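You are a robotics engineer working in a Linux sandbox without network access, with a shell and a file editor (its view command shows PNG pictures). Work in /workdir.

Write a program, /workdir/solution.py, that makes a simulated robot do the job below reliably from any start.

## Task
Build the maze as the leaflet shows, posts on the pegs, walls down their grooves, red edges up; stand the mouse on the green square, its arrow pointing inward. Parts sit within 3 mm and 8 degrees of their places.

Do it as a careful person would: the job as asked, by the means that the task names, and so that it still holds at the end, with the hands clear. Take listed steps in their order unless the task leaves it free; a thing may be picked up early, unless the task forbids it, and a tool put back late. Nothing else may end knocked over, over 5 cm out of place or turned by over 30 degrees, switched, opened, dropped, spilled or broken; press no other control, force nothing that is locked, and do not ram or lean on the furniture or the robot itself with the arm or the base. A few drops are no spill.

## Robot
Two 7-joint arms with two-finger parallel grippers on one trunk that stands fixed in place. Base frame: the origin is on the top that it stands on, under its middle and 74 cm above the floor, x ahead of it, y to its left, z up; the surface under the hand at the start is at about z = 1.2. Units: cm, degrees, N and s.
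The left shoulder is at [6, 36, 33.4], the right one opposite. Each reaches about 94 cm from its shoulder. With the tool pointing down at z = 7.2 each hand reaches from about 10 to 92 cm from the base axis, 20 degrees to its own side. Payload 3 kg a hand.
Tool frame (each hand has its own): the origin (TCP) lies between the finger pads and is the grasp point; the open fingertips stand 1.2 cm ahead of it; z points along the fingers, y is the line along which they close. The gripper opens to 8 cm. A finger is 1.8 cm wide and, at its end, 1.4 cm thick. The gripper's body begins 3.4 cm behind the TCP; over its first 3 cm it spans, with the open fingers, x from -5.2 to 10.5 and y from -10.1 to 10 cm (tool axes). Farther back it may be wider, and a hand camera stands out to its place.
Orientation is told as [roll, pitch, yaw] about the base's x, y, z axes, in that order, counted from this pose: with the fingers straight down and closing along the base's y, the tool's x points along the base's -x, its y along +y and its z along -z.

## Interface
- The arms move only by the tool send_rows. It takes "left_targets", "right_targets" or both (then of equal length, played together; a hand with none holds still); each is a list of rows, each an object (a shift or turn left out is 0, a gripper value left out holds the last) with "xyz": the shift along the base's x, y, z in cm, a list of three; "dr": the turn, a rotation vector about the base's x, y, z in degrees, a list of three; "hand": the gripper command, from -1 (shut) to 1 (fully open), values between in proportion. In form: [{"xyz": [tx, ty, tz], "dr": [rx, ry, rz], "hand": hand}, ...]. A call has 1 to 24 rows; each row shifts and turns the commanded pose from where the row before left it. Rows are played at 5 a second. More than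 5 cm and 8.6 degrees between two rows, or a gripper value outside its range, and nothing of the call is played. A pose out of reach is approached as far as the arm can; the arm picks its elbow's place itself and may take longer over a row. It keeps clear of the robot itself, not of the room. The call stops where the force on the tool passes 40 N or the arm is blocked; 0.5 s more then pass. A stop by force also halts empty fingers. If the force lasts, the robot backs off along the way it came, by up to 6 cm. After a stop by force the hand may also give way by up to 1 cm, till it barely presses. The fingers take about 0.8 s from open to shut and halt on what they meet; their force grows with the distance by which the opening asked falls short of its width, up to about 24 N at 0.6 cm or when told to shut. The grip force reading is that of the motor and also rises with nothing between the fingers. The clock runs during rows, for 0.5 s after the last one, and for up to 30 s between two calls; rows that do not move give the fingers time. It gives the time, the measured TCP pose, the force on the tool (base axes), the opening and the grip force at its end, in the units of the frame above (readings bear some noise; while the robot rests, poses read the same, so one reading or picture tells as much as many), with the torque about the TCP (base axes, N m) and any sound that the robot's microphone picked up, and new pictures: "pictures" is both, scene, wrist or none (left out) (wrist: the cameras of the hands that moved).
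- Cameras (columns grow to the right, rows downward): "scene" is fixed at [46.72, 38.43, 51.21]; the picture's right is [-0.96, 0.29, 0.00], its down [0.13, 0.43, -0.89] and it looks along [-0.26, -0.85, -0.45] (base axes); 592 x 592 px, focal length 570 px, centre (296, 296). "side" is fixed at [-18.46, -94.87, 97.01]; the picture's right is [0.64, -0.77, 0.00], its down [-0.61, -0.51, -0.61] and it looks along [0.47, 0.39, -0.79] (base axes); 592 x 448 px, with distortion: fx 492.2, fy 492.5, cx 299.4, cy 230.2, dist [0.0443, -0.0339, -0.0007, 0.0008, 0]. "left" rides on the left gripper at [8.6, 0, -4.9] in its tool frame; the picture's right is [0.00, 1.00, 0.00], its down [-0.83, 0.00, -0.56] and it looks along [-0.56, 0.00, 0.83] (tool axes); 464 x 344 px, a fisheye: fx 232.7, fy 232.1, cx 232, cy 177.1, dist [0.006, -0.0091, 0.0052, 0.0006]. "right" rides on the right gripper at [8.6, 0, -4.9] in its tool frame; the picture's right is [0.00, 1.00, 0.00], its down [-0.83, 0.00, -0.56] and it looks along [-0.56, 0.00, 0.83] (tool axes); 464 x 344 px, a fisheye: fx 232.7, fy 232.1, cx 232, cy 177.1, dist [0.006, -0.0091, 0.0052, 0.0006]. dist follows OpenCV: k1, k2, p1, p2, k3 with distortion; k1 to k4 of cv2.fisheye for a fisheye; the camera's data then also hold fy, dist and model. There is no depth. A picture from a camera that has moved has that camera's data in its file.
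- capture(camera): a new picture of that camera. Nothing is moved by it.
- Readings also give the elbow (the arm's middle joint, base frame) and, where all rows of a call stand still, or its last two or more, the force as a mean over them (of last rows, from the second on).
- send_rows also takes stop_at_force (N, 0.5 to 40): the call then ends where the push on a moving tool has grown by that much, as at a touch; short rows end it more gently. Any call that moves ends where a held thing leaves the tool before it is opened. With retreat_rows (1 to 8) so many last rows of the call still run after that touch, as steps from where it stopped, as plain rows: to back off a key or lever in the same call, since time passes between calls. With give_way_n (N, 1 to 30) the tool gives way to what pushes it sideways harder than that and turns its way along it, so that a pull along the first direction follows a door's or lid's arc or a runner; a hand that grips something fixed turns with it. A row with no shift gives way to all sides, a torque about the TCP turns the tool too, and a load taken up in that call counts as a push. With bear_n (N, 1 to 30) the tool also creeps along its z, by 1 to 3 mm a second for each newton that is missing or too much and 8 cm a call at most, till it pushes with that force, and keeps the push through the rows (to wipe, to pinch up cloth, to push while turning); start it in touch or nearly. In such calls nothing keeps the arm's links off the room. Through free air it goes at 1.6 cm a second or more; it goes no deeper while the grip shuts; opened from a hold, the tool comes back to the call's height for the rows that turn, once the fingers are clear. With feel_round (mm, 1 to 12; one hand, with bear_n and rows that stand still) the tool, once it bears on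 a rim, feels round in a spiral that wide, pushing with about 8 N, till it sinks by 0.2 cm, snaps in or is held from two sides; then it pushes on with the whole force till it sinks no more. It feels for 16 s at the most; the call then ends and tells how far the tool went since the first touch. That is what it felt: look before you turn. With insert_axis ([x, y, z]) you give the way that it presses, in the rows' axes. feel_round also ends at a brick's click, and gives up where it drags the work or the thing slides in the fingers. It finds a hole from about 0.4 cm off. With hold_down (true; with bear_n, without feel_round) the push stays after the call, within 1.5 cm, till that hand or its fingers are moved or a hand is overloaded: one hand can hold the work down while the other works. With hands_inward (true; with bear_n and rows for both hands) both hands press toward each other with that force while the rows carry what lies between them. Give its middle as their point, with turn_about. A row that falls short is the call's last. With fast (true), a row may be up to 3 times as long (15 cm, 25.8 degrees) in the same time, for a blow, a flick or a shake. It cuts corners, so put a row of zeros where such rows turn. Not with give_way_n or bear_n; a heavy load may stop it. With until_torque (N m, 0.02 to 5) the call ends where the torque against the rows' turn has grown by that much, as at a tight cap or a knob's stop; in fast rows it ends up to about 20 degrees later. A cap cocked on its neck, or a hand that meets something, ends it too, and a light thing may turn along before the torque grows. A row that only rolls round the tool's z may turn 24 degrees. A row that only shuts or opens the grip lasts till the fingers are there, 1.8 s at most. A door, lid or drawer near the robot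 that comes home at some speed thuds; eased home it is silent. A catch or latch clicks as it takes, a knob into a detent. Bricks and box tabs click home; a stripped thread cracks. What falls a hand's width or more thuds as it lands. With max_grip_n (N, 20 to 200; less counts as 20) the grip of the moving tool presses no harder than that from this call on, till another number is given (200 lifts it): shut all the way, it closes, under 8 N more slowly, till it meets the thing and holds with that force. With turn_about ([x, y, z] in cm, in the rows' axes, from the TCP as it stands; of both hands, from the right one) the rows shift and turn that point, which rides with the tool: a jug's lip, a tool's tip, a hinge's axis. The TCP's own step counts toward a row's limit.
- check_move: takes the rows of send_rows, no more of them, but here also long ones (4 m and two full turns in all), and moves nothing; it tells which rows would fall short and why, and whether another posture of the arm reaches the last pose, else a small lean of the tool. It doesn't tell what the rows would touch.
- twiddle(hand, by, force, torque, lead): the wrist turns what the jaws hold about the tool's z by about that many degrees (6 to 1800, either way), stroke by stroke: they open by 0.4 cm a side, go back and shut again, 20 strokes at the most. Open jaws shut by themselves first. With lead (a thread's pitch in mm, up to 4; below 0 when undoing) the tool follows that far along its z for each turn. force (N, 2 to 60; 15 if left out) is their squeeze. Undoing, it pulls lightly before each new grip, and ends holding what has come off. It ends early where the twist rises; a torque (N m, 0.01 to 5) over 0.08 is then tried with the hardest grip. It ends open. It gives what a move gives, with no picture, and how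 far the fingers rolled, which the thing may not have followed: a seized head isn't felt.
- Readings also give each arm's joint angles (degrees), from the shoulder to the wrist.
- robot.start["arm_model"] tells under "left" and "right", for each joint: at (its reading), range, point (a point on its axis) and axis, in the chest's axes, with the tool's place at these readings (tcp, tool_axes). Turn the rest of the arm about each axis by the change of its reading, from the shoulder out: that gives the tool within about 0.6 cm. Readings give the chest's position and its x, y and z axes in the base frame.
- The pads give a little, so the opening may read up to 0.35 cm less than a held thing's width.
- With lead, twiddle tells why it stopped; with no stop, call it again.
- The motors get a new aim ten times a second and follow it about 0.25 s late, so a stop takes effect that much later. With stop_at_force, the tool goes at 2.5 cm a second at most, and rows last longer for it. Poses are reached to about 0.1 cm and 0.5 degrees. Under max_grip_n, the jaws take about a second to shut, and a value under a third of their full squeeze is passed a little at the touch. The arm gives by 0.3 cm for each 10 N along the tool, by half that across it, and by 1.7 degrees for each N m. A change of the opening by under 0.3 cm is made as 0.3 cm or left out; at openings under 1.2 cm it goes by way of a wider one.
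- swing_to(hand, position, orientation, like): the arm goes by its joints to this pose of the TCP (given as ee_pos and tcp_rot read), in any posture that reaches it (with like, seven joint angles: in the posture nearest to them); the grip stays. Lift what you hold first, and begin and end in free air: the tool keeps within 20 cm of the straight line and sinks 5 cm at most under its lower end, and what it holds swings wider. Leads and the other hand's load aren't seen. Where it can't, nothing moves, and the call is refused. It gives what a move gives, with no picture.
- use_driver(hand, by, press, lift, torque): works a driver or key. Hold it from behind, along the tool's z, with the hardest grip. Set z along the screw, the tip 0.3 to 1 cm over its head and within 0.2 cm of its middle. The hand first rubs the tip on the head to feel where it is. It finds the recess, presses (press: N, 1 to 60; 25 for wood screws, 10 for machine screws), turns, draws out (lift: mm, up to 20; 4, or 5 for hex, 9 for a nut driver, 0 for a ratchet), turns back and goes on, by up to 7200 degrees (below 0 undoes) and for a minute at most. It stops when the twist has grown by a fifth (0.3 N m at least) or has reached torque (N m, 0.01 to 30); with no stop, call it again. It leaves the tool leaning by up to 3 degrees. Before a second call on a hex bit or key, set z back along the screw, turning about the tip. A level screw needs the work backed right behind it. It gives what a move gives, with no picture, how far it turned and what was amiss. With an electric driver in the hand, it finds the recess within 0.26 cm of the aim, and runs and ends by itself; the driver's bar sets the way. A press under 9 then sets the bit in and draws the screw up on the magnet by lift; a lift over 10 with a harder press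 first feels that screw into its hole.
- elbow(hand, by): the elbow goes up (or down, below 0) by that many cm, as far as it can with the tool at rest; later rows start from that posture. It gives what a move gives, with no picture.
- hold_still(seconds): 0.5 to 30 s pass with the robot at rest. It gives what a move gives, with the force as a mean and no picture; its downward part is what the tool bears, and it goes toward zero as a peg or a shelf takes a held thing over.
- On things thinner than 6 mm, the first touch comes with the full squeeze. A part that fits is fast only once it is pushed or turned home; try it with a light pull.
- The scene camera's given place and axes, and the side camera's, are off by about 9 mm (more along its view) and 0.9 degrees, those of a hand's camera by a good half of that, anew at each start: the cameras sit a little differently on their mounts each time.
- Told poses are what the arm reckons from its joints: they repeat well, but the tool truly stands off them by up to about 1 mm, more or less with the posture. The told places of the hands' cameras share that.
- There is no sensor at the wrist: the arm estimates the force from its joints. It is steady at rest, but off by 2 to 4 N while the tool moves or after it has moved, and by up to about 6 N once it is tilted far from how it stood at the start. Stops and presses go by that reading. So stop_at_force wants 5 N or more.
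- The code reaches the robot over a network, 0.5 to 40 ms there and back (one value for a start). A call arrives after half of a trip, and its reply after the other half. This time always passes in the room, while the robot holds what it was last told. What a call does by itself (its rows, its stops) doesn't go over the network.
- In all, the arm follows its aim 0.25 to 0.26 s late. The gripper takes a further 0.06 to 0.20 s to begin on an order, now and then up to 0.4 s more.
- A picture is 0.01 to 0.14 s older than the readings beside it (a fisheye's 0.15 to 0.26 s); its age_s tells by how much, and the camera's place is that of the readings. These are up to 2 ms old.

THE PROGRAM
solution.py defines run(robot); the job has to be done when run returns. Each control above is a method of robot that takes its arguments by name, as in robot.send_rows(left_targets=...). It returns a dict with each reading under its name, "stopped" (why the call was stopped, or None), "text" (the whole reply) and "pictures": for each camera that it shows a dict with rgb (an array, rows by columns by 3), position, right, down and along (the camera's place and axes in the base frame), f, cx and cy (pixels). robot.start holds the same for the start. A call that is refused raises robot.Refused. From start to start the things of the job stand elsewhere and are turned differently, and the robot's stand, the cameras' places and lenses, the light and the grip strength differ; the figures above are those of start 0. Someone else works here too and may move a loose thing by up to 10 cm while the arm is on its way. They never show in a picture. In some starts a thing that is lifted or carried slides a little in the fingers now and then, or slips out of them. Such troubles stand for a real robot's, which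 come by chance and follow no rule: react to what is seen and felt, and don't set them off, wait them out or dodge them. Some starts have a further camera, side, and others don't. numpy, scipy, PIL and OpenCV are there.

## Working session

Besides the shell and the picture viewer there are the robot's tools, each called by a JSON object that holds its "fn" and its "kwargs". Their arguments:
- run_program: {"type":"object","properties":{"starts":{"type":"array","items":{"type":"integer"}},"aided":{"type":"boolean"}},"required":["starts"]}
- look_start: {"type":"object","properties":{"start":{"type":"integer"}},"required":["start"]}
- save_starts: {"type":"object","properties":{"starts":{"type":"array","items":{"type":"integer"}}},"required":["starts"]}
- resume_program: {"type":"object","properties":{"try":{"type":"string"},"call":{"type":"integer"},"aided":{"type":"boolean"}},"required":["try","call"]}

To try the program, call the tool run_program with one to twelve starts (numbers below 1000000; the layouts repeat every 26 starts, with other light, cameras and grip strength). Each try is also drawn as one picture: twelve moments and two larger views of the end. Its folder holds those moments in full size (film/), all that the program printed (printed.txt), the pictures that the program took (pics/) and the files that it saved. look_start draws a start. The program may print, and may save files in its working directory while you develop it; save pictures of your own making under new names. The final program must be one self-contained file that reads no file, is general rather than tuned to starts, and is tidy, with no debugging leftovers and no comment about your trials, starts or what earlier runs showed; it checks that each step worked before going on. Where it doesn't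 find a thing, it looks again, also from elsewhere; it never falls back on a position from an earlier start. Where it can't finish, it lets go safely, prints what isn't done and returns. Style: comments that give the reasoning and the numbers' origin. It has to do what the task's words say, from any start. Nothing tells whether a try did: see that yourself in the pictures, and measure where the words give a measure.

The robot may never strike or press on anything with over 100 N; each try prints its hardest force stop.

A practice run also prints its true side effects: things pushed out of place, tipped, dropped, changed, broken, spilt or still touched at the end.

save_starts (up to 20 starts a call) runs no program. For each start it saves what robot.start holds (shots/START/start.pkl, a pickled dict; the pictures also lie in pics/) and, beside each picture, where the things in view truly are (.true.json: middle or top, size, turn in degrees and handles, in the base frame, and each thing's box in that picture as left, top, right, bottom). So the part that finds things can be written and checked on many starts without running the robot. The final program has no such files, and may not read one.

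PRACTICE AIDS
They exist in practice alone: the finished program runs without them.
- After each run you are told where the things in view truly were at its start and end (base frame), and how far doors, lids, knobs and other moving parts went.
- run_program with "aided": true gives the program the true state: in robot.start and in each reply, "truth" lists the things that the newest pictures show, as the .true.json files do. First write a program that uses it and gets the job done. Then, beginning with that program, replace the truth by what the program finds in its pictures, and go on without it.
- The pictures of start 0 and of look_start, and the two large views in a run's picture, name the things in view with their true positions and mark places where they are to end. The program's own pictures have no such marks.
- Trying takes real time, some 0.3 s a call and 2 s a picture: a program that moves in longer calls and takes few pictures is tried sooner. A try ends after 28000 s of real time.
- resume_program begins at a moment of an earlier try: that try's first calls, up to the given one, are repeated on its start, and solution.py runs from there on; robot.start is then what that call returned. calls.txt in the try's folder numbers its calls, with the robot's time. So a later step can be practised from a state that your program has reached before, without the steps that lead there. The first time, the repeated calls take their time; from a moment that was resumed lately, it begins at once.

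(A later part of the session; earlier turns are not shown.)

```bash
cd /workdir && cat src/50_room.py src/80_plan.py
```

```text
# ---------------------------------------------------------------------------
# What is in the way, and ways round it
# ---------------------------------------------------------------------------

# The robot's camera mast (foot, plate and leaning pole) and the back of an arm's base.
MAST = [(np.eye(4), (-3.5, -3.5, 0), (3.5, 3.5, 8.5)), (np.eye(4), (-12, -2.9, 8.5), (7.2, 2.9, 10.5)),
        (shift(z=9) @ turn('y', -10), (-2.5, -2.5, 0), (2.5, 2.5, 90))]
BASE_BACK = (-15.5, -9.5, 0), (-4, 9.5, 7)
# Upright columns as the robot reckons them (felt out with check_move): radius, bottom, top.
MAST_FOOT, BASE_FOOT, BASE_NECK = (4.3, 0, 3.5), (7.15, 4.5, 14.2), (6.0, 0, 33.4)
FOOT_ASIDE = (0.4, 0.65)  # a base's foot lies this far ahead of its axis and toward the mast
FOOT_GUARD = 9.0          # a standing part that is forced nearer to the foot's middle wedges fast under its bulge
# The board is screwed to a bench that stands in a corner of the room.
BOARD_AHEAD = 36.0                   # of the robot, give or take 2 cm
BENCH_BACK, BENCH_END = 39.0, -62.0  # from the board's middle
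# Further along it stand a scrap tray, another kit and that kit's leaflet.
NEIGHBOURS = [((-14, 57, 0), (4, 80, 5)), ((-14, 80, 0), (4, 150, 14)), ((5, 66, 0), (BENCH_BACK, 150, 27))]
# The leaflet leans back by 30 degrees; its frame lies in the middle of its lower edge.
LEAFLET_LEAN, LEAFLET_HALF, LEAFLET_LENGTH = 30.0, 21.5, 30.0
LEAFLET_FOOT = 18.0  # behind the board's middle, give or take a few cm


class Loose:
    """A part that is not built in yet, and from how far it was seen."""

    def __init__(self, kind, frame, seen_from=np.inf):
        self.kind, self.frame, self.seen_from = kind, frame, seen_from
        self.presses = 0  # how often it was pressed toward a seat
        self.escapes = 0  # how often a hand came for it in vain

    @property
    def upright(self):
        return self.frame[2, 2] > 0.998

    @property
    def standing(self):
        """Upright on the table or on the board's floor."""
        return self.upright and min(abs(self.frame[2, 3]), abs(self.frame[2, 3] - FLOOR)) < 0.05

    @property
    def middle(self):
        return middle_of(self.kind, self.frame)


class Room:
    """What is known to be where."""

    def __init__(self, arms):
        self.arms = arms
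        self.feet = np.array([arm.shoulder[:2] + FOOT_ASIDE * np.sign(arm.shoulder[:2] * (1, -1)) for arm in arms])
        self.board = None
        self.leaflet = None
        self.built = []    # slots
        self.loose = []
        self.mishaps = []  # (arm, the tool's pose at which something went wrong)

    def things(self, without=()):
        """The board and all parts as boxes, but for the given slots and loose parts."""
        if self.board is None:
            return []
        half_x, half_y = 1.5 * PITCH + 1, 2 * PITCH + 1
        boxes = [(self.board, (-half_x, -half_y, 0), (half_x, half_y, FLOOR))]
        boxes += [box_of(slot[0], self.board @ seat(slot)) for slot in RIM + self.built if slot not in without]
        boxes += [(self.board @ seat(slot), (-PEG[0], -PEG[0], 0), (PEG[0], PEG[0], PEG[1])) for slot in LEAFLET[0]]
        return boxes + [box for part in self.loose if part not in without for box in solids(part.kind, part.frame)]

    def caps(self):
        """Boxes round all that is red and not a standing loose part."""
        tops = [box_of(slot[0], self.board @ seat(slot)) for slot in RIM + self.built]
        return ([(frame, (x, y, high[2] - CAP), high) for frame, (x, y, _), high in tops]
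                + [box_of(part.kind, part.frame) for part in self.loose if not part.standing])

    def easel(self):
        """The leaflet's stand as a box; as wide as it may be while its place is not known."""
        frame, half = self.leaflet, LEAFLET_HALF
        if frame is None:
            frame, half = ((shift(x=BOARD_AHEAD + LEAFLET_FOOT - 3), 200) if self.board is None else
                           (self.board @ shift(x=LEAFLET_FOOT - 1), LEAFLET_HALF + 6))
        return frame @ turn('y', LEAFLET_LEAN), (0, -half, 0), (16, half, LEAFLET_LENGTH)

    def blockers(self, looking=None):
        """The big things that may stand between an arm's camera and the table, as boxes."""
        boxes = MAST + [self.easel()]
        for arm in self.arms:
            boxes += [(shift(*arm.shoulder[:2]), (-6.5, -6.5, 0), (6.5, 6.5, arm.shoulder[2])), (shift(*arm.shoulder[:2]), *BASE_BACK)]
            middles = arm.links(arm.joints)[1][0]
            boxes += [(pose(place=middle), (-0.8 * radius,) * 3, (0.8 * radius,) * 3) for middle, radius in zip(middles, Arm.LINK_RADII)]
        if looking and looking.held:
            boxes.append(box_of(looking.held.kind, looking.tool @ looking.held.frame))
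        return boxes

    def off_feet(self, points):
        """How far points stay outside the guards round the arms' bases."""
        return norm(points[..., None, :2] - self.feet).min() - FOOT_GUARD

    def on_board(self, point):
        x, y, _ = apply(inv(self.board), point)
        return abs(x) < 1.5 * PITCH + 1.3 and abs(y) < 2 * PITCH + 1.3

    def on_table(self, point):
        """Whether a place is on the bench near the board, but not on the board or under the leaflet."""
        x, y, _ = apply(inv(self.board), point)
        under_leaflet = Boxes([self.easel()]).distance(np.r_[point[:2], 1]) < 0
        return -45 < x < BENCH_BACK and BENCH_END < y < NEIGHBOURS[0][0][1] and not self.on_board(point) and not under_leaflet

    def floor(self, point):
        return FLOOR * self.on_board(point)

    def parked(self, arm):
        """A high posture, turned to the arm's own side as far as the room's wall lets it."""
        options = np.array([[q1, -25, 0, 120, 0, 85, np.clip(q1, -45, 0)] for q1 in range(-70, 1, 10)], float)
        end = -50 if self.board is None else self.board[1, 3] + BENCH_END
        return options[np.argmax(arm.links(options)[0][:, 1, 3] > end + 15)]


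class Space:
    """The free space of one arm, with the other in a given posture.

    Gaps are what is left beyond a margin. The robot stops by itself 2 cm short of its own
    body, and keeps a wrist 5.5 cm farther from the other arm than that; the room's walls and
    the leaflet are known to about half of 1 cm."""
    OWN_MARGIN, WRIST_MARGIN, ROOM_MARGIN = 2.0, 5.5, 1.0

    def __init__(self, room, arm, other_posture, without=()):
        self.room, self.arm = room, arm
        other = next(each for each in room.arms if each is not arm)
        tools, middles = other.links(other_posture)
        self.other = (np.vstack([middles[0], apply(tools[0], [(0, -6, -5), (0, 6, -5), (9, 0, -6), (0, 0, -14), (0, 0, -22)])]),
                      np.r_[Arm.LINK_RADII, 7, 7, 3, 7, 5])
        self.columns = ([(np.zeros(2), *MAST_FOOT)] + [(foot, *BASE_FOOT) for foot in room.feet]
                        + [(each.shoulder[:2], *BASE_NECK) for each in room.arms])
        self.backs = Boxes((shift(*each.shoulder[:2]), *BASE_BACK) for each in room.arms)
        self.furniture = Boxes(MAST + [room.easel()] + ([] if room.board is None else [(room.board, *box) for box in NEIGHBOURS]))
        self.things = Boxes(room.things(without))

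    def _gap(self, points, radii):
        own = np.minimum(self.backs.distance(points), (norm(points[..., None, :] - self.other[0]) - self.other[1]).min(-1))
        for middle, radius, bottom, top in self.columns:
            across, over = norm(points[..., :2] - middle) - radius, np.maximum(points[..., 2] - top, bottom - points[..., 2])
            own = np.minimum(own, np.where(over > 0, np.hypot(np.maximum(across, 0), over), across))
        x, y = (BOARD_AHEAD - 3, -np.inf) if self.room.board is None else self.room.board[:2, 3]
        room = np.minimum(self.furniture.distance(points), np.minimum(x + BENCH_BACK - points[..., 0], points[..., 1] - y - BENCH_END))
        return (np.minimum(own - self.OWN_MARGIN, room - self.ROOM_MARGIN) - radii).min(-1)

    def hand_gaps(self, tools, shape):
        """For poses of the tool: the gaps of these balls to the big things, to the parts and to the table."""
        points = np.einsum('nij,kj->nki', tools[:, :3, :3], shape[:, :3]) + tools[:, None, :3, 3]
        heights = points[..., 2] - shape[:, 3]
        near, gaps = heights < FLOOR + HEIGHT + 4, np.full(heights.shape, np.inf)
        gaps[near] = self.things.distance(points[near])
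        return self._gap(points, shape[:, 4]), (gaps - shape[:, 3]).min(-1), heights.min(-1)

    def link_gaps(self, postures):
        """The gaps of the arm's links, and of its wrist and hand to its own shoulder."""
        tools, middles = self.arm.links(postures)
        radii = Arm.LINK_RADII
        gap = np.minimum(self._gap(middles[:, :10], radii[:10]), (middles[:, :10, 2] - radii[:10]).min(1) - 7)
        hand = np.einsum('nij,kj->nki', tools[:, :3, :3], BULK[:, :3]) + tools[:, None, :3, 3]
        front, front_radii = np.concatenate([middles[:, :3], hand], 1), np.r_[radii[:3], BULK[:, 3]]
        own = (norm(front[:, :, None] - middles[:, None, 10:]) - front_radii[:, None] - radii[10:]).min((1, 2))
        other = (norm(middles[:, :1] - self.other[0]) - self.other[1]).min(1) - radii[0] - self.WRIST_MARGIN
        return np.minimum(gap, np.minimum(own, other) - self.OWN_MARGIN)

    def postures(self, tool):
        """The clear postures at a pose, and how awkward each is (about 1 for each fault)."""
        postures = self.arm.postures(tool)
        gap = self.link_gaps(postures)
        postures, gap = postures[gap > 0], gap[gap > 0]
        middles = self.arm.links(postures)[1]
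        plane = np.cross(middles[:, 0] - self.arm.shoulder, Z)
        elbow_out = np.abs(((middles[:, 6] - self.arm.shoulder) * plane).sum(1)) / norm(plane)
        return postures, ((np.maximum(1 - self.arm.play(postures) / 15, 0) ** 2).sum(1) + elbow_out / 40
                          + np.maximum(1 - gap / 3, 0) + np.maximum(55 - postures[:, 3], 0) / 15
                          + np.maximum(30 - middles[:, 6, 2], 0) / 5 + np.maximum(2 - self.arm.freedom(postures) / 0.04, 0)
                          + 1.5 * (np.abs(postures[:, 4]) > 100))

    def distrust(self, tool):
        """The cost of going again to where something went wrong; twice the very same is enough."""
        cost = 0
        for arm, old in self.room.mishaps:
            distance, angle = norm(old[:3, 3] - tool[:3, 3]), angle_between(old, tool)
            if arm is self.arm and distance < 4 and angle < 40:
                cost += 3 if distance < 1 and angle < 8 else 0.5
        return cost if cost < 6 else np.inf

    def descent(self, tools, shape, least=0.15, leeway=0.0):
        """For a line of poses from the lowest up: how awkward they are, and the postures at the highest
        from which the arm can follow them, best first. The hand keeps least off the parts and the
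        table; it may use up leeway of the margin round the big things."""
        big, *others = np.min(self.hand_gaps(np.array(tools), shape), 1)
        small = min(*others, 4)
        if big < -leeway or min(others) < least or self.distrust(tools[0]) == np.inf:
            return np.inf, []
        postures, cost = self.postures(tools[0])
        for tool in tools[1:]:
            higher, higher_cost = self.postures(tool)
            change = np.abs(higher[:, None] - postures).max(-1)
            total = np.where(change < 30, np.maximum(cost, higher_cost[:, None]) + change / 100, np.inf).min(1, initial=np.inf)
            postures, cost = higher[total < np.inf], total[total < np.inf]
        if not len(postures):
            return np.inf, []
        order = np.argsort(cost)
        order = order[cost[order] < cost.min() + 0.5]
        return cost.min() + max(1 - big / 2, 0) + max(1 - small / 0.6, 0) + self.distrust(tools[0]), postures[order]

    def route(self, start, goal, shape, detour, freedom):
        """Postures through which the arm swings clear from start to goal, or None.

        swing_to goes straight by the joints as long as the tool keeps within 20 cm of
        its line and sinks less than 5 cm, so longer legs are cut in halves."""
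        def gaps(postures):
            big, small, height = self.hand_gaps(self.arm.links(postures)[0], shape)
            return np.array([np.minimum(big, self.link_gaps(postures)), small, height, self.arm.freedom(postures)]).min(1)

        def line(first, last):
            return np.linspace(first, last, 3 + int(np.abs(last - first).max() / 3))

        def clear(first, last):
            return (gaps(line(first, last)) > least).all()

        def legs(first, last):
            places = self.arm.links(line(first, last))[0][:, :3, 3]
            astray = norm(places - np.linspace(places[0], places[-1], len(places))).max()
            if astray < 16 and places[:, 2].min() > min(places[0, 2], places[-1, 2]) - 3:
                return [last]
            return legs(first, (first + last) / 2) + legs((first + last) / 2, last)

        # The hand stays over parts that are not known yet, and nowhere comes closer to things than at its ends.
        least = np.minimum(gaps(np.array([start, goal])), (2, 3, HEIGHT + 2, freedom)) - (0.3, 0.3, 0.3, 0.005)
        if not detour and clear(start, goal):
            return legs(start, goal)
        dice = np.random.default_rng(detour)
        for spread, count in itertools.product((8, 16, 30, 50), (1, 2)):
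            for _ in range(40):
                vias = np.linspace(start, goal, count + 2)[1:-1] + dice.normal(0, spread, 7) + dice.normal(0, spread / 2, (count, 7))
                path = [start, *np.clip(vias, self.arm.range[:, 0] + 8, self.arm.range[:, 1] - 8), goal]
                if np.min(path, 0)[3] > 35 and (gaps(np.array(path[1:-1])) > least).all() and all(map(clear, path, path[1:])):
                    return sum(map(legs, path, path[1:]), [])
        return None


# ---------------------------------------------------------------------------
# Grips
# ---------------------------------------------------------------------------

HOVER = 6.5  # over a grip's pose: a held part's foot then passes 1.7 cm over the rim
SLACK = 0.7  # how much wider than a part the fingers open to let it go
STAND_OFF = 15.0  # how far from the part a hand begins and ends a handover


def tip_depth(tilt, roll=0):
    """How far the lowest corner of a pad lies under the TCP."""
    return 1.2 * np.cos(np.radians(tilt)) + 0.9 * abs(np.sin(np.radians(tilt))) + abs(roll) / 20


class Grip:
    """How a hand holds a part. The TCP is at base in the part's frame, whose y is the line on
    which the fingers close; the hand is tilted about that line (above 0 the camera goes up).
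    Where nothing else reaches, it may come rolled and skewed; the closing pads then turn
    the part to suit them. up is upward in the part's frame."""

    def __init__(self, kind, base, tilt=0, roll=0, skew=0, cost=0, up=Z):
        self.kind, self.base, self.upright = kind, base, base[2, 2] > 0.99
< truncated lines 266-347 >
...as (cost, grip)."""
    found = []
    offsets = (1.8, -1.8, 3, -3, 0) if given.kind == 'wall' else (0,)
    for offset, tilt, angle in itertools.product(offsets, (0, 15, 30, -12, -24), ALIKE[given.kind]):
        # 0.3 cm higher than for building, which leaves the other fingers room on a post.
        grip = Grip(given.kind, turn('z', angle) @ shift(offset, 0, 3.1), tilt, cost=abs(offset) / 3)
        moments = ([((given.holding, given.width), (shift(z=back) @ grip.holding, grip.opening + 1)) for back in (0, 1.5, 4, 8)]
                   + [((given.holding @ shift(z=-back), given.width + SLACK), (grip.holding, grip.width)) for back in (0, 1.5, 4, 8)])
        gap = np.inf
        for moment in moments:
            gap = min(gap, hands_apart(*moment)) if gap > 0.2 else 0
        if gap > 0.2:
            found.append((grip.cost / 2 + 3 * max(0.9 - gap, 0), grip))
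    return sorted(found, key=lambda each: each[0])


# ---------------------------------------------------------------------------
# Choosing a part, an arm and a grip
# ---------------------------------------------------------------------------

class Way:
    """A straight way down for a hand that stands at tool in a part's frame, upright or along out in that
    frame. Of the part's like poses it takes the one that suits the arm best; it may have to end short of it."""

    def __init__(self, space, frame, tool, opening, turns=(0,), shorts=(0,), out=None):
        self.arm, self.cost, self.frame, self.postures, self.short = space.arm, np.inf, frame, [], 0
        for short, angle in itertools.product(shorts, turns):
            if short < self.cost:
                turned = frame @ turn('z', angle)
                up = Z if out is None else turned[:3, :3] @ out
                cost, postures = space.descent([pose(place=height * up) @ turned @ tool for height in (short, HOVER / 2, HOVER)], hand_balls(opening))
                if cost + short < self.cost:
                    self.cost, self.frame, self.postures, self.short = cost + short, turned, postures, short
        self.end = shift(z=self.short) @ self.frame @ tool


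class Move:
    """What is done next with a part. The hand goes down the way fetch. With a grip it takes the part,
    to a slot if there is a way bring; without one it makes a stroke, from beside the part or on its top."""

    def __init__(self, cost=np.inf, part=None, fetch=None, grip=None, bring=None, stroke=None, beside=False):
        self.cost, self.part, self.fetch, self.grip, self.bring = cost, part, fetch, grip, bring
        self.stroke, self.beside = stroke, beside


class Planner(Surveyor):

    def way_to_part(self, space, part, grip):
        turns = ALIKE[part.kind] if part.upright else (0,)
        if grip.skewed:
            swung = apply(grip.coming @ inv(grip.holding), outline(part.kind, np.eye(4)))
            turns = [angle for angle in turns if self.room.off_feet(apply(part.frame @ turn('z', angle), swung)) > 0.3]
        return Way(space, part.frame, grip.coming, grip.opening, turns, out=grip.out)

    def way_to_slot(self, space, slot, tool, width):
        # A wall that is well in its grooves may be let go early; it slides down by itself.
        return Way(space, self.room.board @ seat(slot), tool, width + SLACK, ALIKE[slot[0]], (0, 0.8, 1.4, 2.0) if slot[0] == 'wall' else (0,))

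    def direct(self, slot, parts, without=(), known=None):
        """The cheapest move of one of these parts straight into a slot. The ways to the slot are kept in known."""
        best, known = Move(), {} if known is None else known
        parts = [part for part in parts if part.upright and part.kind == slot[0]]
        for arm in sorted(self.arms, key=self.handicap):
            space = self.space(arm, without)
            for grip in fine_grips(slot[0]):
                cost = self.handicap(arm) + grip.cost
                if cost >= best.cost or not parts:
                    break
                if (arm, grip) not in known:
                    known[arm, grip] = self.way_to_slot(space, slot, grip.holding, grip.width)
                bring = known[arm, grip]
                for part in parts:
                    if cost + bring.cost < best.cost:
                        fetch = self.way_to_part(space, part, grip)
                        if cost + bring.cost + fetch.cost < best.cost:
                            best = Move(cost + bring.cost + fetch.cost, part, fetch, grip, bring)
        return best

    def pick(self, parts, without=(), ceiling=np.inf):
        """The cheapest way to take up one of these parts at all; the search ends at a ceiling of the cost."""
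        best = Move(ceiling)
        for part in parts:
            grips = rough_grips(part.kind) if part.upright else fallen_grips(part.kind, part.frame)
            for arm in self.arms:
                space = self.space(arm, without)
                for grip in grips:
                    cost = self.handicap(arm) + grip.cost
                    if cost >= best.cost:
                        break
                    fetch = self.way_to_part(space, part, grip)
                    cost += fetch.cost
                    if cost < best.cost and not grip.upright:
                        # What the other hand cannot take over will have to be laid down and taken again.
                        cost += min((each for each, _ in taking_grips(grip)), default=6)
                    if cost < best.cost:
                        best = Move(cost, part, fetch, grip)
        return best

    def touch(self, part, points, stroke=NONE, beside=False):
        """The cheapest way to bring the tips of the shut fingers to the first of these points that
        they can get to, on a part's top or beside it, and to make a stroke from there."""
        best = Move()
        spaces = [(self.space(arm, [] if beside else [part]), self.space(arm, [part])) for arm in self.arms]
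        yaws = np.degrees(np.arctan2(stroke[1], stroke[0])) + np.arange(0, 360, 90 if beside else 30)
        for point in points:
            for (first, later), tilt, yaw in itertools.product(spaces, (0, 20, 40, 50, 60), yaws):
                # Of tilted pads, the lower corners count as the tips.
                short = (1.2 * np.sin(np.radians(tilt)) - 0.9 * np.cos(np.radians(tilt))) * (tilt > 0)
                cost, tool = self.handicap(first.arm) + tilt / 20, shift(short, 0, tip_depth(tilt)) @ turn('y', tilt) @ DOWN
                ways, worst = [], 0
                for place in np.linspace(point, point + stroke, 1 + int(norm(stroke))):
                    if cost + worst < best.cost:
                        ways.append(Way(later if ways else first, flat(*place[:2], yaw, place[2]), tool, 0))
                        worst = max(worst, ways[-1].cost)
                if cost + worst < best.cost:
                    best = Move(cost + worst, part, ways[0], stroke=stroke, beside=beside)
            if best.part:
                break
        return best

    def slides(self, part):
        """The shifts that a part is free to make on its floor, as (cost, shift); the roomier their end the better."""
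        room, options = self.room, []
        around = Boxes(room.things([part])[1:] + room.blockers())
        bodies = Boxes(MAST + [room.easel()] + [(shift(*foot), (-7, -7, 0), (7, 7, 30)) for foot in room.feet])
        points = apply(part.frame, CLOUD[part.kind][::5])
        for length, heading in itertools.product((1.5, 3, 5, 8, 12), np.arange(0, 360, 22.5)):
            slide = apply(turn('z', yaw_of(part.frame) + heading), length * X)
            gaps = [min(around.distance(moving).min(), room.off_feet(moving) - 0.3)
                    for moving in np.linspace(points, points + slide, 2 + int(2 * length))]
            end = part.middle + slide
            same_floor = room.on_board(end) if room.on_board(part.middle) else room.on_table(end)
            if min(gaps) > min(gaps[0], 0.2) - 0.1 and same_floor:
                topples = part.upright and part.kind == 'wall' and heading % 180 != 0
                options.append((length / 10 + 10 * topples - min(gaps[-1], 4) - min(bodies.distance(end), 15) / 3, slide))
        return sorted(options, key=lambda option: option[0])

    def shoving(self, part):
        """A stroke that gets a part out of a tight place: to where it can be taken, or else to where it has more room."""
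        points, floor, best = apply(part.frame, CLOUD[part.kind]), self.room.floor(part.middle), Move()
        # Dragged, it follows best if pressed in its middle; of a wall only an end may be within reach.
        spots = [apply(part.frame, (x, 0, HEIGHT / 2)) for x in (0, 2, -2, 3.6, -3.6)] if part.kind == 'wall' else [part.middle]
        tops = [np.r_[spot[:2], points[norm(points[:, :2] - spot[:2]) < 0.9, 2].max()] for spot in spots]
        for cost, slide in self.slides(part)[:10]:
            # A push from behind is surer. The tips come down 2.1 cm from the part, 0.7 cm clear of it.
            ahead = slide / norm(slide)
            behind = part.middle + (((points - part.middle) @ ahead).min() - 2.1) * ahead
            starts = [np.r_[(behind + aside * np.cross(Z, ahead))[:2], floor + height]
                      for height in ((0.3, 1.7) if points[:, 2].max() > floor + 3 else (0.3,)) for aside in (0, 0.5, -0.5)]
            move = self.touch(part, starts, slide + 0.7 * ahead, beside=True)
            if not move.part:
                move, cost = self.touch(part, tops, slide), cost + 2
            move.cost += cost
            if move.cost < best.cost:
                there = Loose(part.kind, laid_flat(part.kind, pose(place=slide) @ part.frame, floor))
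                onward = self.pick([there], [part], min(best.cost - move.cost, 6 if there.upright else 16))
                move.cost += onward.cost if onward.part else 20
                best = min(best, move, key=lambda each: each.cost)
        return best

    def moves(self, slot):
        """Moves toward filling a slot, in the order of preference; some may be impossible."""
        room = self.room
        parts = [part for part in room.loose if part.kind == slot[0]]
        others = [part for part in room.loose if part.kind != slot[0]]
        # What has fallen on the board is easiest to get at before more walls stand,
        # and a wall in the open side would fence in what is right before it.
        front = slot[0] == 'wall' and slot[1][1] == slot[2][1] == 0
        strays = [part for part in room.loose if room.on_board(part.middle) or front and apart(part.frame, room.board @ seat(slot)) < 8]
        yield self.direct(slot, [part for part in strays if room.on_board(part.middle)], strays)
        yield self.pick(strays)
        yield from (self.shoving(part) for part in strays if not part.upright)
        yield self.direct(slot, parts)
        yield from (self.shoving(part) for part in parts if part.escapes > 3)
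        yield self.pick(parts)
        # Parts of other kinds may stand in the way.
        hemmed = self.pick(parts, others).part
        for other in sorted(others, key=lambda other: apart(other.frame, hemmed.frame))[:3] if hemmed else ():
            yield self.pick([other])
        yield from map(self.shoving, parts)

    def order(self, step):
        """A step's slots, those nearest to an arm's base first: the hand has least room there."""
        return sorted(step, key=lambda slot: min(apart(self.room.board @ seat(slot), pose(place=arm.shoulder)) for arm in self.arms))

    # -- where a held part can go --

    def spots(self):
        """Free places on the table beside and before the board, the roomiest first."""
        things = Boxes(self.room.things() + self.room.blockers())
        spots = [self.room.board @ shift(x, y) for x in range(-20, 9, 4) for y in range(-48, 49, 4)]
        spots = [(min(things.distance(spot[:3, 3] + Z), self.room.off_feet(spot[:3, 3])), spot)
                 for spot in spots if self.room.on_table(spot[:3, 3])]
        return [spot for room, spot in sorted(spots, key=lambda each: -each[0]) if room > 5.5]

    def staging(self, arm, rest, slot):
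        """The way down to a free spot for the held part, resting at rest; or None. A part
        for the slot should be able to go into it from there."""
        held, space, known, options = arm.held, self.space(arm), {}, []
        for spot in self.spots():
            for yaw in range(0, 360, 45):
                way = Way(space, spot @ turn('z', yaw) @ rest, inv(held.frame), held.width + SLACK)
                if way.cost < np.inf:
                    part = Loose(held.kind, way.frame)
                    onward = self.direct(slot, [part], known=known).cost if part.upright and held.kind == slot[0] else 0
                    options.append((way.cost + min(onward, 100), way))
            if sum(cost < 100 for cost, _ in options) > 20 or len(options) > 200:
                break
        return min(options, key=lambda option: option[0])[1] if options else None

    def meeting(self, giver):
        """Where the other hand can take over the giver's part: its grip, and the postures
        of the giver and of the taker at STAND_OFF; or None."""
        taker, holding, best = self.other(giver), inv(giver.held.frame), (np.inf, None)
        give_space, take_space = self.space(giver), self.space(taker)
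        dice = np.random.default_rng(len(self.room.mishaps))
        for grip_cost, grip in taking_grips(giver.held.grip)[:6]:
            # Both hands point down as well as they can, each from its own side.
            ahead, across = grip.holding[:3, 2] + holding[:3, 2], grip.holding[:3, 2] - holding[:3, 2]
            level = Rotation.align_vectors([np.sign(giver.shoulder[1]) * Y, -Z], [across, ahead + 0.01], [np.inf, 1])[0]
            for _ in range(60):
                middle, askew = dice.uniform((26, -32, 15), (46, 32, 27)), dice.normal(0, (15, 15, 35))
                frame = twist(np.r_[middle, askew]) @ pose(level.as_matrix()) @ shift(z=-HEIGHT / 2)
                # A part that fell from here would be harder to get off the board than off the table.
                cost = grip_cost + middle[2] / 10 + self.room.on_board(middle) + max(2 * (frame @ holding)[2, 2] + 1, 0)
                give_cost, gives = give_space.descent([frame @ holding @ shift(z=-back) for back in (STAND_OFF, STAND_OFF / 2, 0)], giver.shape(), ALOFT)
                if cost + give_cost < best[0]:
                    line = [frame @ shift(z=back) @ grip.holding for back in (0, STAND_OFF / 2, STAND_OFF)]
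                    take_cost, takes = take_space.descent(line, hand_balls(grip.opening), ALOFT)
                    if cost + give_cost + take_cost < best[0]:
                        takes = takes[Space(self.room, taker, gives[0]).link_gaps(takes) > STAND_OFF / 3]
                        if len(takes):
                            best = cost + give_cost + take_cost, (grip, gives[:1], takes)
        note('meeting cost', best[0]) #DEV
        return best[1]
```

```bash
cd /workdir && cat src/70_survey.py src/60_sight.py
```

```text
# ---------------------------------------------------------------------------
# Getting to know the bench
# ---------------------------------------------------------------------------

ALOFT = FLOOR + HEIGHT + 4  # a hand that is not at work on the table stays this high
LOOK_DOWN = pose(np.array([Y, X, -Z]).T)  # a camera that looks straight down, as it does from an unturned hand


class Surveyor:
    """Moves the arms about and keeps the room's picture up to date."""

    def __init__(self, robot):
        self.arms = [Arm(robot, 'right'), Arm(robot, 'left')]
        self.room = Room(self.arms)
        self.sightings = []  # (arm, its tool's pose, the board's pose in its camera's frame)
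        self.hints = []      # places where a part was last, before it fell or vanished

    def other(self, arm):
        return self.arms[arm is self.arms[0]]

    def space(self, arm, without=()):
        """The arm's free space once the other arm is parked."""
        return Space(self.room, arm, self.room.parked(self.other(arm)), without)

    def travel(self, arm, postures):
        """Swings to the nearest of these postures that there is a way to."""
        space = Space(self.room, arm, self.other(arm).joints)
        goals = sorted(postures, key=lambda goal: norm(goal - arm.joints))
        for attempt in range(6):
            # The robot may refuse a leg that seems clear: then another goal is tried, and a roundabout way.
            freedom = 0.05 if arm.held and attempt < 4 else 0
            way = space.route(arm.joints, goals[5 * attempt % len(goals)], arm.shape(), attempt // 2 % 2 * attempt, freedom)
            if way and all(map(arm.swing, way)):
                return
        raise Failed(f'no clear way for the {arm.side} arm')

    def is_parked(self, arm):
        return np.abs(arm.joints - self.room.parked(arm)).max() < 12

    def park(self, arm):
        if not self.is_parked(arm):
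            self.travel(arm, [self.room.parked(arm)])

    def go(self, arm, postures):
        self.park(self.other(arm))
        self.travel(arm, postures)

    def outlooks(self, arm, point, distance, headings=range(0, 360, 30), leans=(0, 17, 34)):
        """The ways to look down at a point, as (cost, the tool's pose, postures), best first."""
        space, found = self.space(arm), []
        for heading, lean in itertools.product(headings, leans):
            tool = flat(*point[:2], heading) @ turn('y', -lean) @ shift(z=distance) @ LOOK_DOWN @ inv(arm.mount)
            cost, postures = space.descent([tool], arm.shape(), least=ALOFT)
            if cost < np.inf:
                found.append((cost + lean / 30 + norm(postures - arm.joints).min() / 100, tool, postures))
        return sorted(found, key=lambda option: option[0])

    def look_from(self, arm, postures):
        if arm.held is None and arm.opening > 4:
            arm.jaws(2)  # open fingers hide more
        self.go(arm, postures)
        return arm.look()

    # -- the board and the cameras --

    def locate_board(self):
        """Looks along the bench till the board shows."""
        for arm in self.arms:
            # Up and back is away from the leaflet and the wall behind it, wherever they are.
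            x, _, z = arm.tool[:3, 3]
            arm.move(shift(x=min(50 - x, 0), z=max(38 - z, 0)) @ arm.tool, 4)
        right, left = self.arms
        for arm, y in ((right, -25), (right, -45), (right, 0), (left, 25), (left, 0)):
            for _, _, postures in self.outlooks(arm, (BOARD_AHEAD, y), 48)[:1]:
                view = self.look_from(arm, postures)
                self.room.board = find_board(view)
                if self.room.board is not None:
                    self.record(arm, view, self.room.board)
                    return arm
        raise Failed('the board is not to be seen')

    def record(self, arm, view, board):
        """Takes in a sighting of the board and works out anew where the board is and how the cameras sit."""
        self.sightings.append((arm, view.tool, inv(view.camera) @ board))
        guess = self.room.board

        def unpack(x):
            return (flat(guess[0, 3] + x[0], guess[1, 3] + x[1], yaw_of(guess) + x[2]),
                    {each: each.told_mount @ twist(six) for each, six in zip(self.arms, x[3:].reshape(2, 6))})

        def misses(x):
            # Told poses agree to about 0.04 cm and 0.1 degrees; a mount is off by about 0.6 cm and 0.6 degrees.
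            found, mounts = unpack(x)
            return np.concatenate([untwist(inv(found) @ tool @ mounts[each] @ seen) / np.repeat([0.04, 0.1], 3)
                                   for each, tool, seen in self.sightings] + [x[3:] / 0.6])

        start = np.concatenate([np.zeros(3)] + [untwist(inv(each.told_mount) @ each.mount) for each in self.arms])
        result = least_squares(misses, start, loss='soft_l1', f_scale=2)
        self.room.board, mounts = unpack(result.x)
        note('adjust', untwist(self.room.board).round(3), result.x[3:].round(3), result.fun[-18:-12].round(1)) #DEV
        for each in self.arms:
            each.mount = mounts[each]
        view.mount = arm.mount

    def calibrated(self, arm):
        return sum(each is arm for each, _, _ in self.sightings) >= 3

    def calibrate(self, arm):
        """Three sightings of the board with the hand turned well apart fix a camera's mount."""
        tried = [tool for each, tool, _ in self.sightings if each is arm]
        while not self.calibrated(arm):
            middle = self.room.board[:2, 3]
            nearer = (arm.shoulder[:2] - middle) * max(1 - 65 / norm(arm.shoulder[:2] - middle), 0)
            options = [(tool, postures) for _, tool, postures in self.outlooks(arm, middle + nearer, 32, leans=(17, 34) if tried else (0, 17))
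                       if all(norm(untwist(inv(old) @ tool)[3:]) > 55 for old in tried)]
            if not options:
                raise Failed(f'the {arm.side} camera cannot be calibrated')
            tried.append(options[0][0])
            view = self.look_from(arm, options[0][1])
            board = find_board(view)
            if board is None:
                board = self.sight_board(arm, view, reach=6)
            if board is not None:
                self.record(arm, view, board)

    def sight_board(self, arm, view, reach=3, near=np.eye(4)):
        """The board's pose as this picture shows it, best around a place on the board; or None."""
        blockers = self.room.blockers(arm) + self.room.things()[1:]
        spread = np.repeat([0.1, 0.15], 3) * reach / 3
        frame, share = fit([view], moved(BOARD_EDGES, inv(near)), self.room.board @ near, spread, (reach, 3, 2, 2), blockers)
        note('sight board', round(share, 2), untwist(inv(self.room.board @ near) @ frame).round(3)) #DEV
        return frame @ inv(near) if share > 0.55 else None

    def locate_leaflet(self, arm):
        for _, tool, postures in self.outlooks(arm, self.room.board[:2, 3] + (12, 0), 40, headings=(0, -20, 20), leans=(34,)):
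            view = self.look_from(arm, postures)
            board = self.sight_board(arm, view)
            if board is not None:
                self.record(arm, view, board)
            self.room.leaflet = find_leaflet(view, self.room.board)
            if self.room.leaflet is not None:
                return

    # -- the loose parts --

    def observe(self, arm, view):
        """Brings the list of standing loose parts up to date with a picture."""
        room, eye, blockers = self.room, view.camera[:3, 3], self.room.blockers(arm)
        built = Boxes(box_of(slot[0], room.board @ seat(slot)) for slot in RIM + room.built)

        def steep(point):  # the steeper the view, the better it tells a place
            return norm(point[:2] - eye[:2]) < 1.5 * eye[2]

        found = find_standing(view, 0, lambda point: steep(point) and room.on_table(point), blockers, room.caps())
        if self.missing():
            found += find_standing(view, FLOOR, lambda point: steep(point) and room.on_board(point) and built.distance(point + Z) > 0.7,
                                   blockers, room.caps())
        unseen = [part for part in room.loose if part.standing]
        for kind, frame in found:
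            distance = norm(frame[:3, 3] - eye)
            known = [part for part in unseen if part.kind == kind and apart(part.frame, frame) < 1.5]
            if not known:
                room.loose.append(Loose(kind, frame, distance))
                note('new', kind, frame[:3, 3].round(1), round(yaw_of(frame))) #DEV
                continue
            part = known[0]
            unseen.remove(part)
            if distance < part.seen_from + 5 or apart(part.frame, frame) > distance / 40:
                part.frame, part.seen_from = nearest_alike(kind, frame, part.frame), distance
        for part in unseen:
            # Even in a glare its top keeps a tint of over 10.
            marks = apply(part.frame, [(BLOCK_AT * (part.kind == 'mouse'), y, TALL[part.kind]) for y in (-0.5, 0, 0.5)])
            if (steep(part.middle) and view.shows(outline(part.kind, part.frame), blockers + room.things([part])[1:]).all()
                    and view.sample(view.tint, view.project(marks)[None]).max() < 10):
                self.lose(part)

    def lose(self, part):
        note('gone', part.kind, part.middle.round(1)) #DEV
        self.room.loose.remove(part)
        self.hints.append(part.middle)

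    def missing(self):
        """How many of the parts still needed are not known to be anywhere."""
        needed = [slot[0] for step in LEAFLET for slot in step if slot not in self.room.built]
        known = [part.kind for part in self.room.loose] + [arm.held.kind for arm in self.arms if arm.held]
        return sum(max(needed.count(kind) - known.count(kind), 0) for kind in HALF)

    def handicap(self, arm):
        """What it costs to get an arm ready."""
        return 0.6 * (not self.is_parked(self.other(arm))) + 0.8 * (not self.calibrated(arm))

    def looks_at(self, point, distance):
        """Pictures of a point from above, the handiest first, each from well off the others; as (arm, view)."""
        options = [(cost + self.handicap(arm), arm, tool, postures) for arm in self.arms
                   for cost, tool, postures in self.outlooks(arm, point, distance)]
        eyes, faults = [], 0
        for _, arm, tool, postures in sorted(options, key=lambda option: option[0]):
            eye = (tool @ arm.mount)[:3, 3]
            if faults < 3 and all(norm(eye - other) > 0.4 * distance for other in eyes):
                eyes.append(eye)
                try:
                    self.calibrate(arm)
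                    view = self.look_from(arm, postures)
                except Failed:
                    faults += 1
                    continue
                board = self.sight_board(arm, view) if distance > 35 else None
                if board is not None:
                    self.record(arm, view, board)
                self.observe(arm, view)
                yield arm, view

    def oddities(self, view, blockers):
        """The places on the bench where a picture shows something unknown of a part's size, the largest first."""
        room, eye = self.room, view.camera[:3, 3]
        signs = strange(view, room.things()[1:] + blockers)
        found = []
        for frame, length, width in view.patches(np.kron(signs > 0, np.ones((2, 2))), FLOOR + 0.6):
            point = frame[:3, 3] + (FLOOR + 0.6) * Z
            if (0.6 < width < 9 and 1.2 < length < 16 and norm(point[:2] - eye[:2]) < eye[2]
                    and (room.on_table(point) or room.on_board(point)) and room.off_feet(point) > -0.5):
                found.append((length * width, point))
        return [point for _, point in sorted(found, key=lambda each: -each[0])]

    def inspect(self, point):
        """Finds out what lies at a place, from up to four sides."""
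        views = []
        for arm, view in itertools.islice(self.looks_at(point, 21), 4):
            if not views:
                near = [odd for odd in self.oddities(view, self.room.blockers(arm)) if norm(odd - point) < 5]
                if not near or not self.missing():
                    return
                point = near[0]
            views.append(view)
        if len(views) > 1:
            blockers = MAST + [self.room.easel()]
            dump('fallen', views, point, self.room.floor(point), self.room.things(), blockers) #DEV
            found = find_fallen(views, point, self.room.floor(point), self.room.things(), blockers)
            if found:
                self.room.loose.append(Loose(*found))

    def search(self):
        """Looks over the bench, from ever more places, till all parts are found. Where there
        are hints it begins with them, and also follows up whatever may be a fallen part."""
        x, y = self.room.board[:2, 3]
        hints, self.hints, inspected = self.hints, [], []
        places = ([(point, 30) for point in hints] + [((x, y + side), 42) for side in (-33, 33)]
                  + [((x + ahead, y + side), 36) for ahead, side in ((-20, 30), (-20, -30), (-20, 0), (14, 36), (14, -36), (0, 0))]
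                  + [((x + ahead, y + side), 28) for ahead in (-26, -6, 16) for side in (-48, -28, -9, 9, 28, 48)])
        for point, distance in places:
            if not self.missing():
                break
            for arm, view in itertools.islice(self.looks_at(point, distance), 1):
                if hints:
                    self.follow_up(view, self.room.blockers(arm), inspected)
        self.hints = []

    def follow_up(self, view, blockers, inspected):
        """Inspects a picture's oddities, each twice at the most: one patch may be two parts that touch."""
        def visits(point):
            return sum(norm(point - old) < 2 for old in inspected)

        for _ in range(3):
            point = min(self.oddities(view, blockers), key=visits, default=None) if self.missing() else None
            if point is not None and visits(point) < 2:
                inspected.append(point)
                self.inspect(point)


# ---------------------------------------------------------------------------
# Finding things in a picture
# ---------------------------------------------------------------------------

LEVEL = np.array([1, 1, 0.01, 0.01, 0.01, 10])  # how a part that stands on the table may lie off a guess
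# The share of its top's edges that makes a part sure; the cap of a wall that lies flat reaches about 0.7.
SURE = {'post': 0.6, 'wall': 0.8, 'mouse': 0.6}


def find_board(view):
    """The board's pose, guessed from its two printed squares and fitted by its edges; or None."""
    (red, green, blue), hue = view.rgb.astype(float).transpose(2, 0, 1), view.tint
    yellow = (hue < -15) & (green < red) & (blue < 0.35 * green)
    masks = (hue < -40) & (green > 1.2 * red), cv2.dilate(yellow.astype(np.uint8), np.ones((3, 3))) > 0
    starts, goals = ([frame[:3, 3] + FLOOR * Z for frame, length, width in view.patches(mask, FLOOR)
                      if SQUARE < width and length < 3 * SQUARE] for mask in masks)
    eye, across = view.camera[:3, 3], node(*CHEQUERED_CELL) - node(*GREEN_CELL)
    for start, goal in itertools.product(starts, goals):
        # The known distance of the squares makes up for the camera's uncertain height.
        scale = norm(across) / norm(goal - start)
        if abs(scale - 1) < 0.15:
            yaw = np.degrees(np.arctan2(*(goal - start)[1::-1]) - np.arctan2(*across[1::-1]))
            guess = pose(place=eye + ((start + goal) / 2 - eye) * scale - FLOOR * Z) @ turn('z', yaw)
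            board, share = fit([view], BOARD_EDGES, guess, [1, 1, 1, 1.5, 1.5, 2], (6, 4, 3, 2, 2), rim_boxes(guess))
            note('board share', share, untwist(board).round(2)) #DEV
            if share > 0.55:
                return board
    return None


def rim_boxes(board):
    return [box_of(slot[0], board @ seat(slot)) for slot in RIM]


def fit_standing(view, kind, guess, blockers):
    """The pose of a part that stands near guess, and the share of its top's edges that agree."""
    return fit([view], TOP_EDGES[kind], guess, LEVEL, (max(2, 0.35 * view.scale(guess)), 2, 2), blockers)


def outline(kind, frame, margin=0.0):
    """Points round the top of a part."""
    half_x, half_y = np.add(HALF[kind], margin)
    return apply(frame, [(x * half_x, y * half_y, TALL[kind]) for x in (-1, -0.5, 0, 0.5, 1) for y in (-1, 1)])


def guess_standing(view, reds, floor):
    """Red patches of a cap's size, and red marks beside a blue patch, as (kind, poses to try)."""
    red, _, blue = view.colours
    noses = [frame for frame, length, width in view.patches(blue > 1.4 * red + 6, floor + 0.5) if 1.5 < width and length < 8]
    for frame, length, width in view.patches(reds, floor + TALL['mouse']):
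        for nose in noses:
            if 0.7 < width and length < 2.8 and 1.2 < apart(frame, nose) < 3.6:
                yaw = np.degrees(np.arctan2(*(nose - frame)[1::-1, 3]))
                yield 'mouse', [flat(*frame[:2, 3], yaw + more, floor) @ shift(x=-BLOCK_AT) for more in (0, -20, 20)]
    for frame, length, width in view.patches(reds, floor + HEIGHT):
        frame = shift(z=floor) @ frame
        blur = 2 / view.scale(frame)
        if 7 < length < 9.5 + blur and width < 1.7 + blur:
            yield 'wall', [frame]
        elif 1.0 < width and length < 2.4 + blur:
            yield 'post', [frame @ turn('z', yaw) for yaw in (0, 30, 60)]  # too small for its patch to tell its turn


def find_standing(view, floor, wanted, blockers, caps):
    """The parts that stand on a floor, in full view at places that are wanted, as
    (kind, pose). The red of caps, which are known to be something else, is left out."""
    reds, found = view.reds.copy(), []
    reds[reds > 0] = ~view.covered(np.argwhere(reds)[:, ::-1], caps, 0.25)
    for kind, guesses in guess_standing(view, reds, floor):
        # The mouse's arrow, or a piece of a wall's cap, must not pass for a post.
        taken = Boxes(box_of(*each) for each in found).distance(guesses[0][:3, 3] + Z) < 0.3
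        margin = 0.3 if kind == 'post' else -1.0 if kind == 'mouse' else -0.3
        if not taken and wanted(guesses[0][:3, 3]) and view.shows(outline(kind, guesses[0], margin), blockers).all():
            frame, share = max((fit_standing(view, kind, guess, blockers) for guess in guesses), key=lambda result: result[1])
            note('  seen', kind, frame[:3, 3].round(2), round(yaw_of(frame), 1), round(share, 2)) #DEV
            if share > SURE[kind]:
                found.append((kind, frame))
    return found


def find_leaflet(view, board):
    """The leaflet's frame, from where its sides stand out against the wood; or None."""
    guess = board @ shift(x=LEAFLET_FOOT)
    lean, across, up = turn('y', LEAFLET_LEAN), np.arange(-32, 32, 0.2), np.linspace(2, 12, 11)
    pixels = view.project(apply(guess @ lean, [[(0, y, z) for y in across] for z in up]))
    red, _, blue = view.sample(view.rgb, pixels).astype(float).transpose(2, 0, 1)
    paper = np.median(blue / (red + 1), 0)  # white, grey and black have twice the wood's share of blue
    span, rim = round(2 * LEAFLET_HALF / 0.2), 8
    step = np.convolve(paper, np.repeat([1, -1], rim), 'same')
    start = rim + np.argmax(step[rim:-span - rim] - step[span + rim:-rim])
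    guess = guess @ shift(y=across[start] + LEAFLET_HALF)
    edges = moved(np.concatenate([edge(side * LEAFLET_HALF, Z, np.linspace(1, 13, 25), side, -X, NONE, PALE)
                                  for side in (Y, -Y)]), lean)
    frame, share = fit([view], edges, guess, [1, 1, 0.01, 0.01, 0.01, 1], (6, 4, 2, 2), rim_boxes(board))
    note('leaflet', untwist(inv(board) @ frame).round(2), round(share, 2)) #DEV
    return frame if share > 0.5 else None


def fit_held(view, held, tool):
    """The pose of a held part in the frame of the tool that holds it, the share of
    its edges that agree, and whether it has slid.

    The pads leave it free only to slide along them and to swivel between them. A free fit
    always agrees a little better, so it counts only if it is clearly better and clearly elsewhere."""
    upright = held.grip.upright
    edges, top = (moved(each[held.kind], held.expected) for each in (ALL_EDGES if upright else FALLEN_EDGES, TOP_EDGES))
    fingers = finger_boxes(tool, held.width)

    def fit_from(start, coarse, fine):
        if upright:
            start, _ = fit([view], top, start, coarse, (10, 6, 4), fingers)
        return fit([view], edges, start, fine, (4, 3, 2, 2) if upright else (8, 6, 4, 3, 2), fingers)

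    firm, share = fit_from(tool, *[(0.15, 0.1, 0.15, 0.3, 0.3, 0.3)] * 2)
    free, free_share = max((fit_from(shift(z=-drop) @ tool @ turn('y', swivel), (0.5, 0.1, 0.5, 0.3, 5, 0.3), (0.3, 0.1, 0.3, 0.3, 5, 0.3))
                            for drop, swivel in itertools.product((0, 0.6, 1.2), (0, -10, 10))), key=lambda result: result[1])
    corners = outline(held.kind, held.expected)
    slid = free_share > share + 0.15 and norm(view.project(apply(free, corners)) - view.project(apply(firm, corners))).max() > 2
    note('held', untwist(inv(tool @ held.expected) @ (free if slid else firm) @ held.expected).round(2), round(share, 2), round(free_share, 2), 'SLID' * int(slid)) #DEV
    return inv(tool) @ (free if slid else firm) @ held.expected, free_share if slid else share, slid


# ---------------------------------------------------------------------------
# Finding parts that have fallen
# ---------------------------------------------------------------------------

def strange(view, known):
    """For every second row and column: 1 where an unknown part shows, -1 where the
    table or the board does, and 0 where that is unclear or one of the known boxes shows.

    Upward faces are bright and neutral, with 1.5 to 1.7 times the wood's share of blue;
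    upright faces are dim and take on the wood's colour; the board is under a quarter as bright as the wood."""
    red, _, blue = view.colours[:, ::2, ::2]
    hue, lit = view.tint[::2, ::2], view.lit[::2, ::2] > 0
    wood = lit & (blue < 0.7 * red) & (red > 40) & (np.abs(hue) < 10)
    if wood.sum() < 300:
        wood = lit & (hue > 20)
        blue = blue / 0.55
    else:
        blue = blue / np.median(blue[wood] / red[wood])
    bright = np.percentile(red[wood], 70) if wood.any() else 140
    signs = -1.0 * ((blue < 1.17 * red) | (blue < 0.55 * bright) | (hue < -15))
    signs[((blue > 1.38 * red) & (blue > bright) & (hue > -15)) | (view.reds[::2, ::2] > 0)] = 1
    signs = cv2.morphologyEx(signs, cv2.MORPH_CLOSE, np.ones((3, 3))) * lit  # over a post's dark groove
    signs[signs != 0] *= ~view.covered(2 * np.argwhere(signs)[:, ::-1], view.hand() + known, 0.2)
    return signs.astype(np.float32)


def skin(kind):
    """Points on a part's faces, from its middle, and their normals, each as long as its share of the area."""
    half = np.r_[WALL_BODY if kind == 'wall' else HALF[kind][0], HALF[kind][1], HEIGHT / 2]
    points, normals = [], []
    for axis, sign in itertools.product(range(3), (1, -1)):
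        counts = np.where(np.arange(3) == axis, 1, np.ceil(half / 0.4)).astype(int)
        grid = (np.array(list(np.ndindex(*counts))) * 2 + 1 - counts) * half / counts
        points += list(grid + sign * half * np.eye(3)[axis])
        normals += [sign * np.eye(3)[axis] * 4 * half.prod() / half[axis] / len(grid)] * len(grid)
    return np.array(points), np.array(normals)


def cover(views, signs, kind, seed, things):
    """The pose near seed in which a part covers most of what is strange in these pictures and
    least of the table, and that area. The best poses of each round, shaken ever less, make the next."""
    points, normals = skin(kind)
    maps = [cv2.GaussianBlur(each, (0, 0), 0.8) for each in signs]

    def areas(turns, middles):
        placed, facing = points @ turns.transpose(0, 2, 1) + middles[:, None], normals @ turns.transpose(0, 2, 1)
        total = 0
        for view, image in zip(views, maps):
            rays = view.camera[:3, 3] - placed
            seen = np.maximum((facing * rays).sum(-1) / norm(rays), 0)
            total = total + (seen * view.sample(image, view.project(placed) / 2)).sum(1) / len(views)
        # It rests on the table or on something, and within nothing.
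        heights = np.minimum(things.distance(placed[:, ::5]), placed[:, ::5, 2]).min(1)
        return total - 3 * np.abs(heights)

    dice, count = np.random.default_rng(0), 400
    leans = dice.normal(0, 30, (count, 2)) * (dice.random((count, 2)) < 0.4)
    leans[:, 0] += 90 * (dice.random(count) < 0.85)
    turns = Rotation.from_euler('xyz', np.c_[leans, dice.uniform(0, 360, count)], degrees=True)
    middles = seed + dice.normal(0, 1, (count, 3))
    for shake in np.geomspace(1, 0.05, 16):
        best = np.repeat(np.argsort(-areas(turns.as_matrix(), middles))[:20], 8)
        turns = Rotation.from_rotvec(dice.normal(0, 14 * shake, (len(best), 3)), degrees=True) * turns[best]
        middles = middles[best] + dice.normal(0, 0.7 * shake, (len(best), 3))
    area = areas(turns.as_matrix(), middles)
    return pose(turns[area.argmax()].as_matrix(), middles[area.argmax()]) @ shift(z=-HEIGHT / 2), area.max()


def fit_fallen(views, kind, guess, blockers, leeway):
    """The pose of a part that lies about at guess, and the share of its edges that agree.
    One that lies flat can only shift and turn on its floor; any other by about leeway in cm."""
    up = np.abs(guess[2, :3]) > 0.9999
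    spread = np.r_[np.where(up, 0.01, 0.5), np.where(up, 6, 0.01)] if up.any() else np.repeat([leeway, 15 * leeway], 3)
    return fit(views, FALLEN_EDGES[kind], guess, spread, (4, 3, 2, 2), blockers)


def find_fallen(views, seed, floor, things, blockers):
    """The post or wall that lies at seed, as (kind, pose); or None. The first of things is the board."""
    blockers = things[1:] + blockers
    signs = [strange(view, blockers) for view in views]
    near = Boxes(box for box in things if Boxes([box]).distance(seed) < 9)
    (guess, area), kind = max(((cover(views, signs, kind, seed, near), kind) for kind in FALLEN_EDGES), key=lambda result: result[0][1])
    # Only the red cap tells its top from its foot. Most parts come to lie flat, so that is believed sooner.
    results = []
    for end in (guess, guess @ shift(z=HEIGHT) @ turn('x', 180)):
        results.append(fit_fallen(views, kind, end, blockers, 0.4))
        frame, share = fit_fallen(views, kind, laid_flat(kind, end, floor), blockers, 0.4)
        results.append((frame, share + 0.06))
    frame, share = max(results, key=lambda result: result[1])
    note('fallen', kind, middle_of(kind, frame).round(2), frame[2, :3].round(2), 'area', round(area, 1), 'shares', [round(float(each), 2) for _, each in results]) #DEV
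    return (kind, frame) if area > 1.2 and share > 0.45 else None
```

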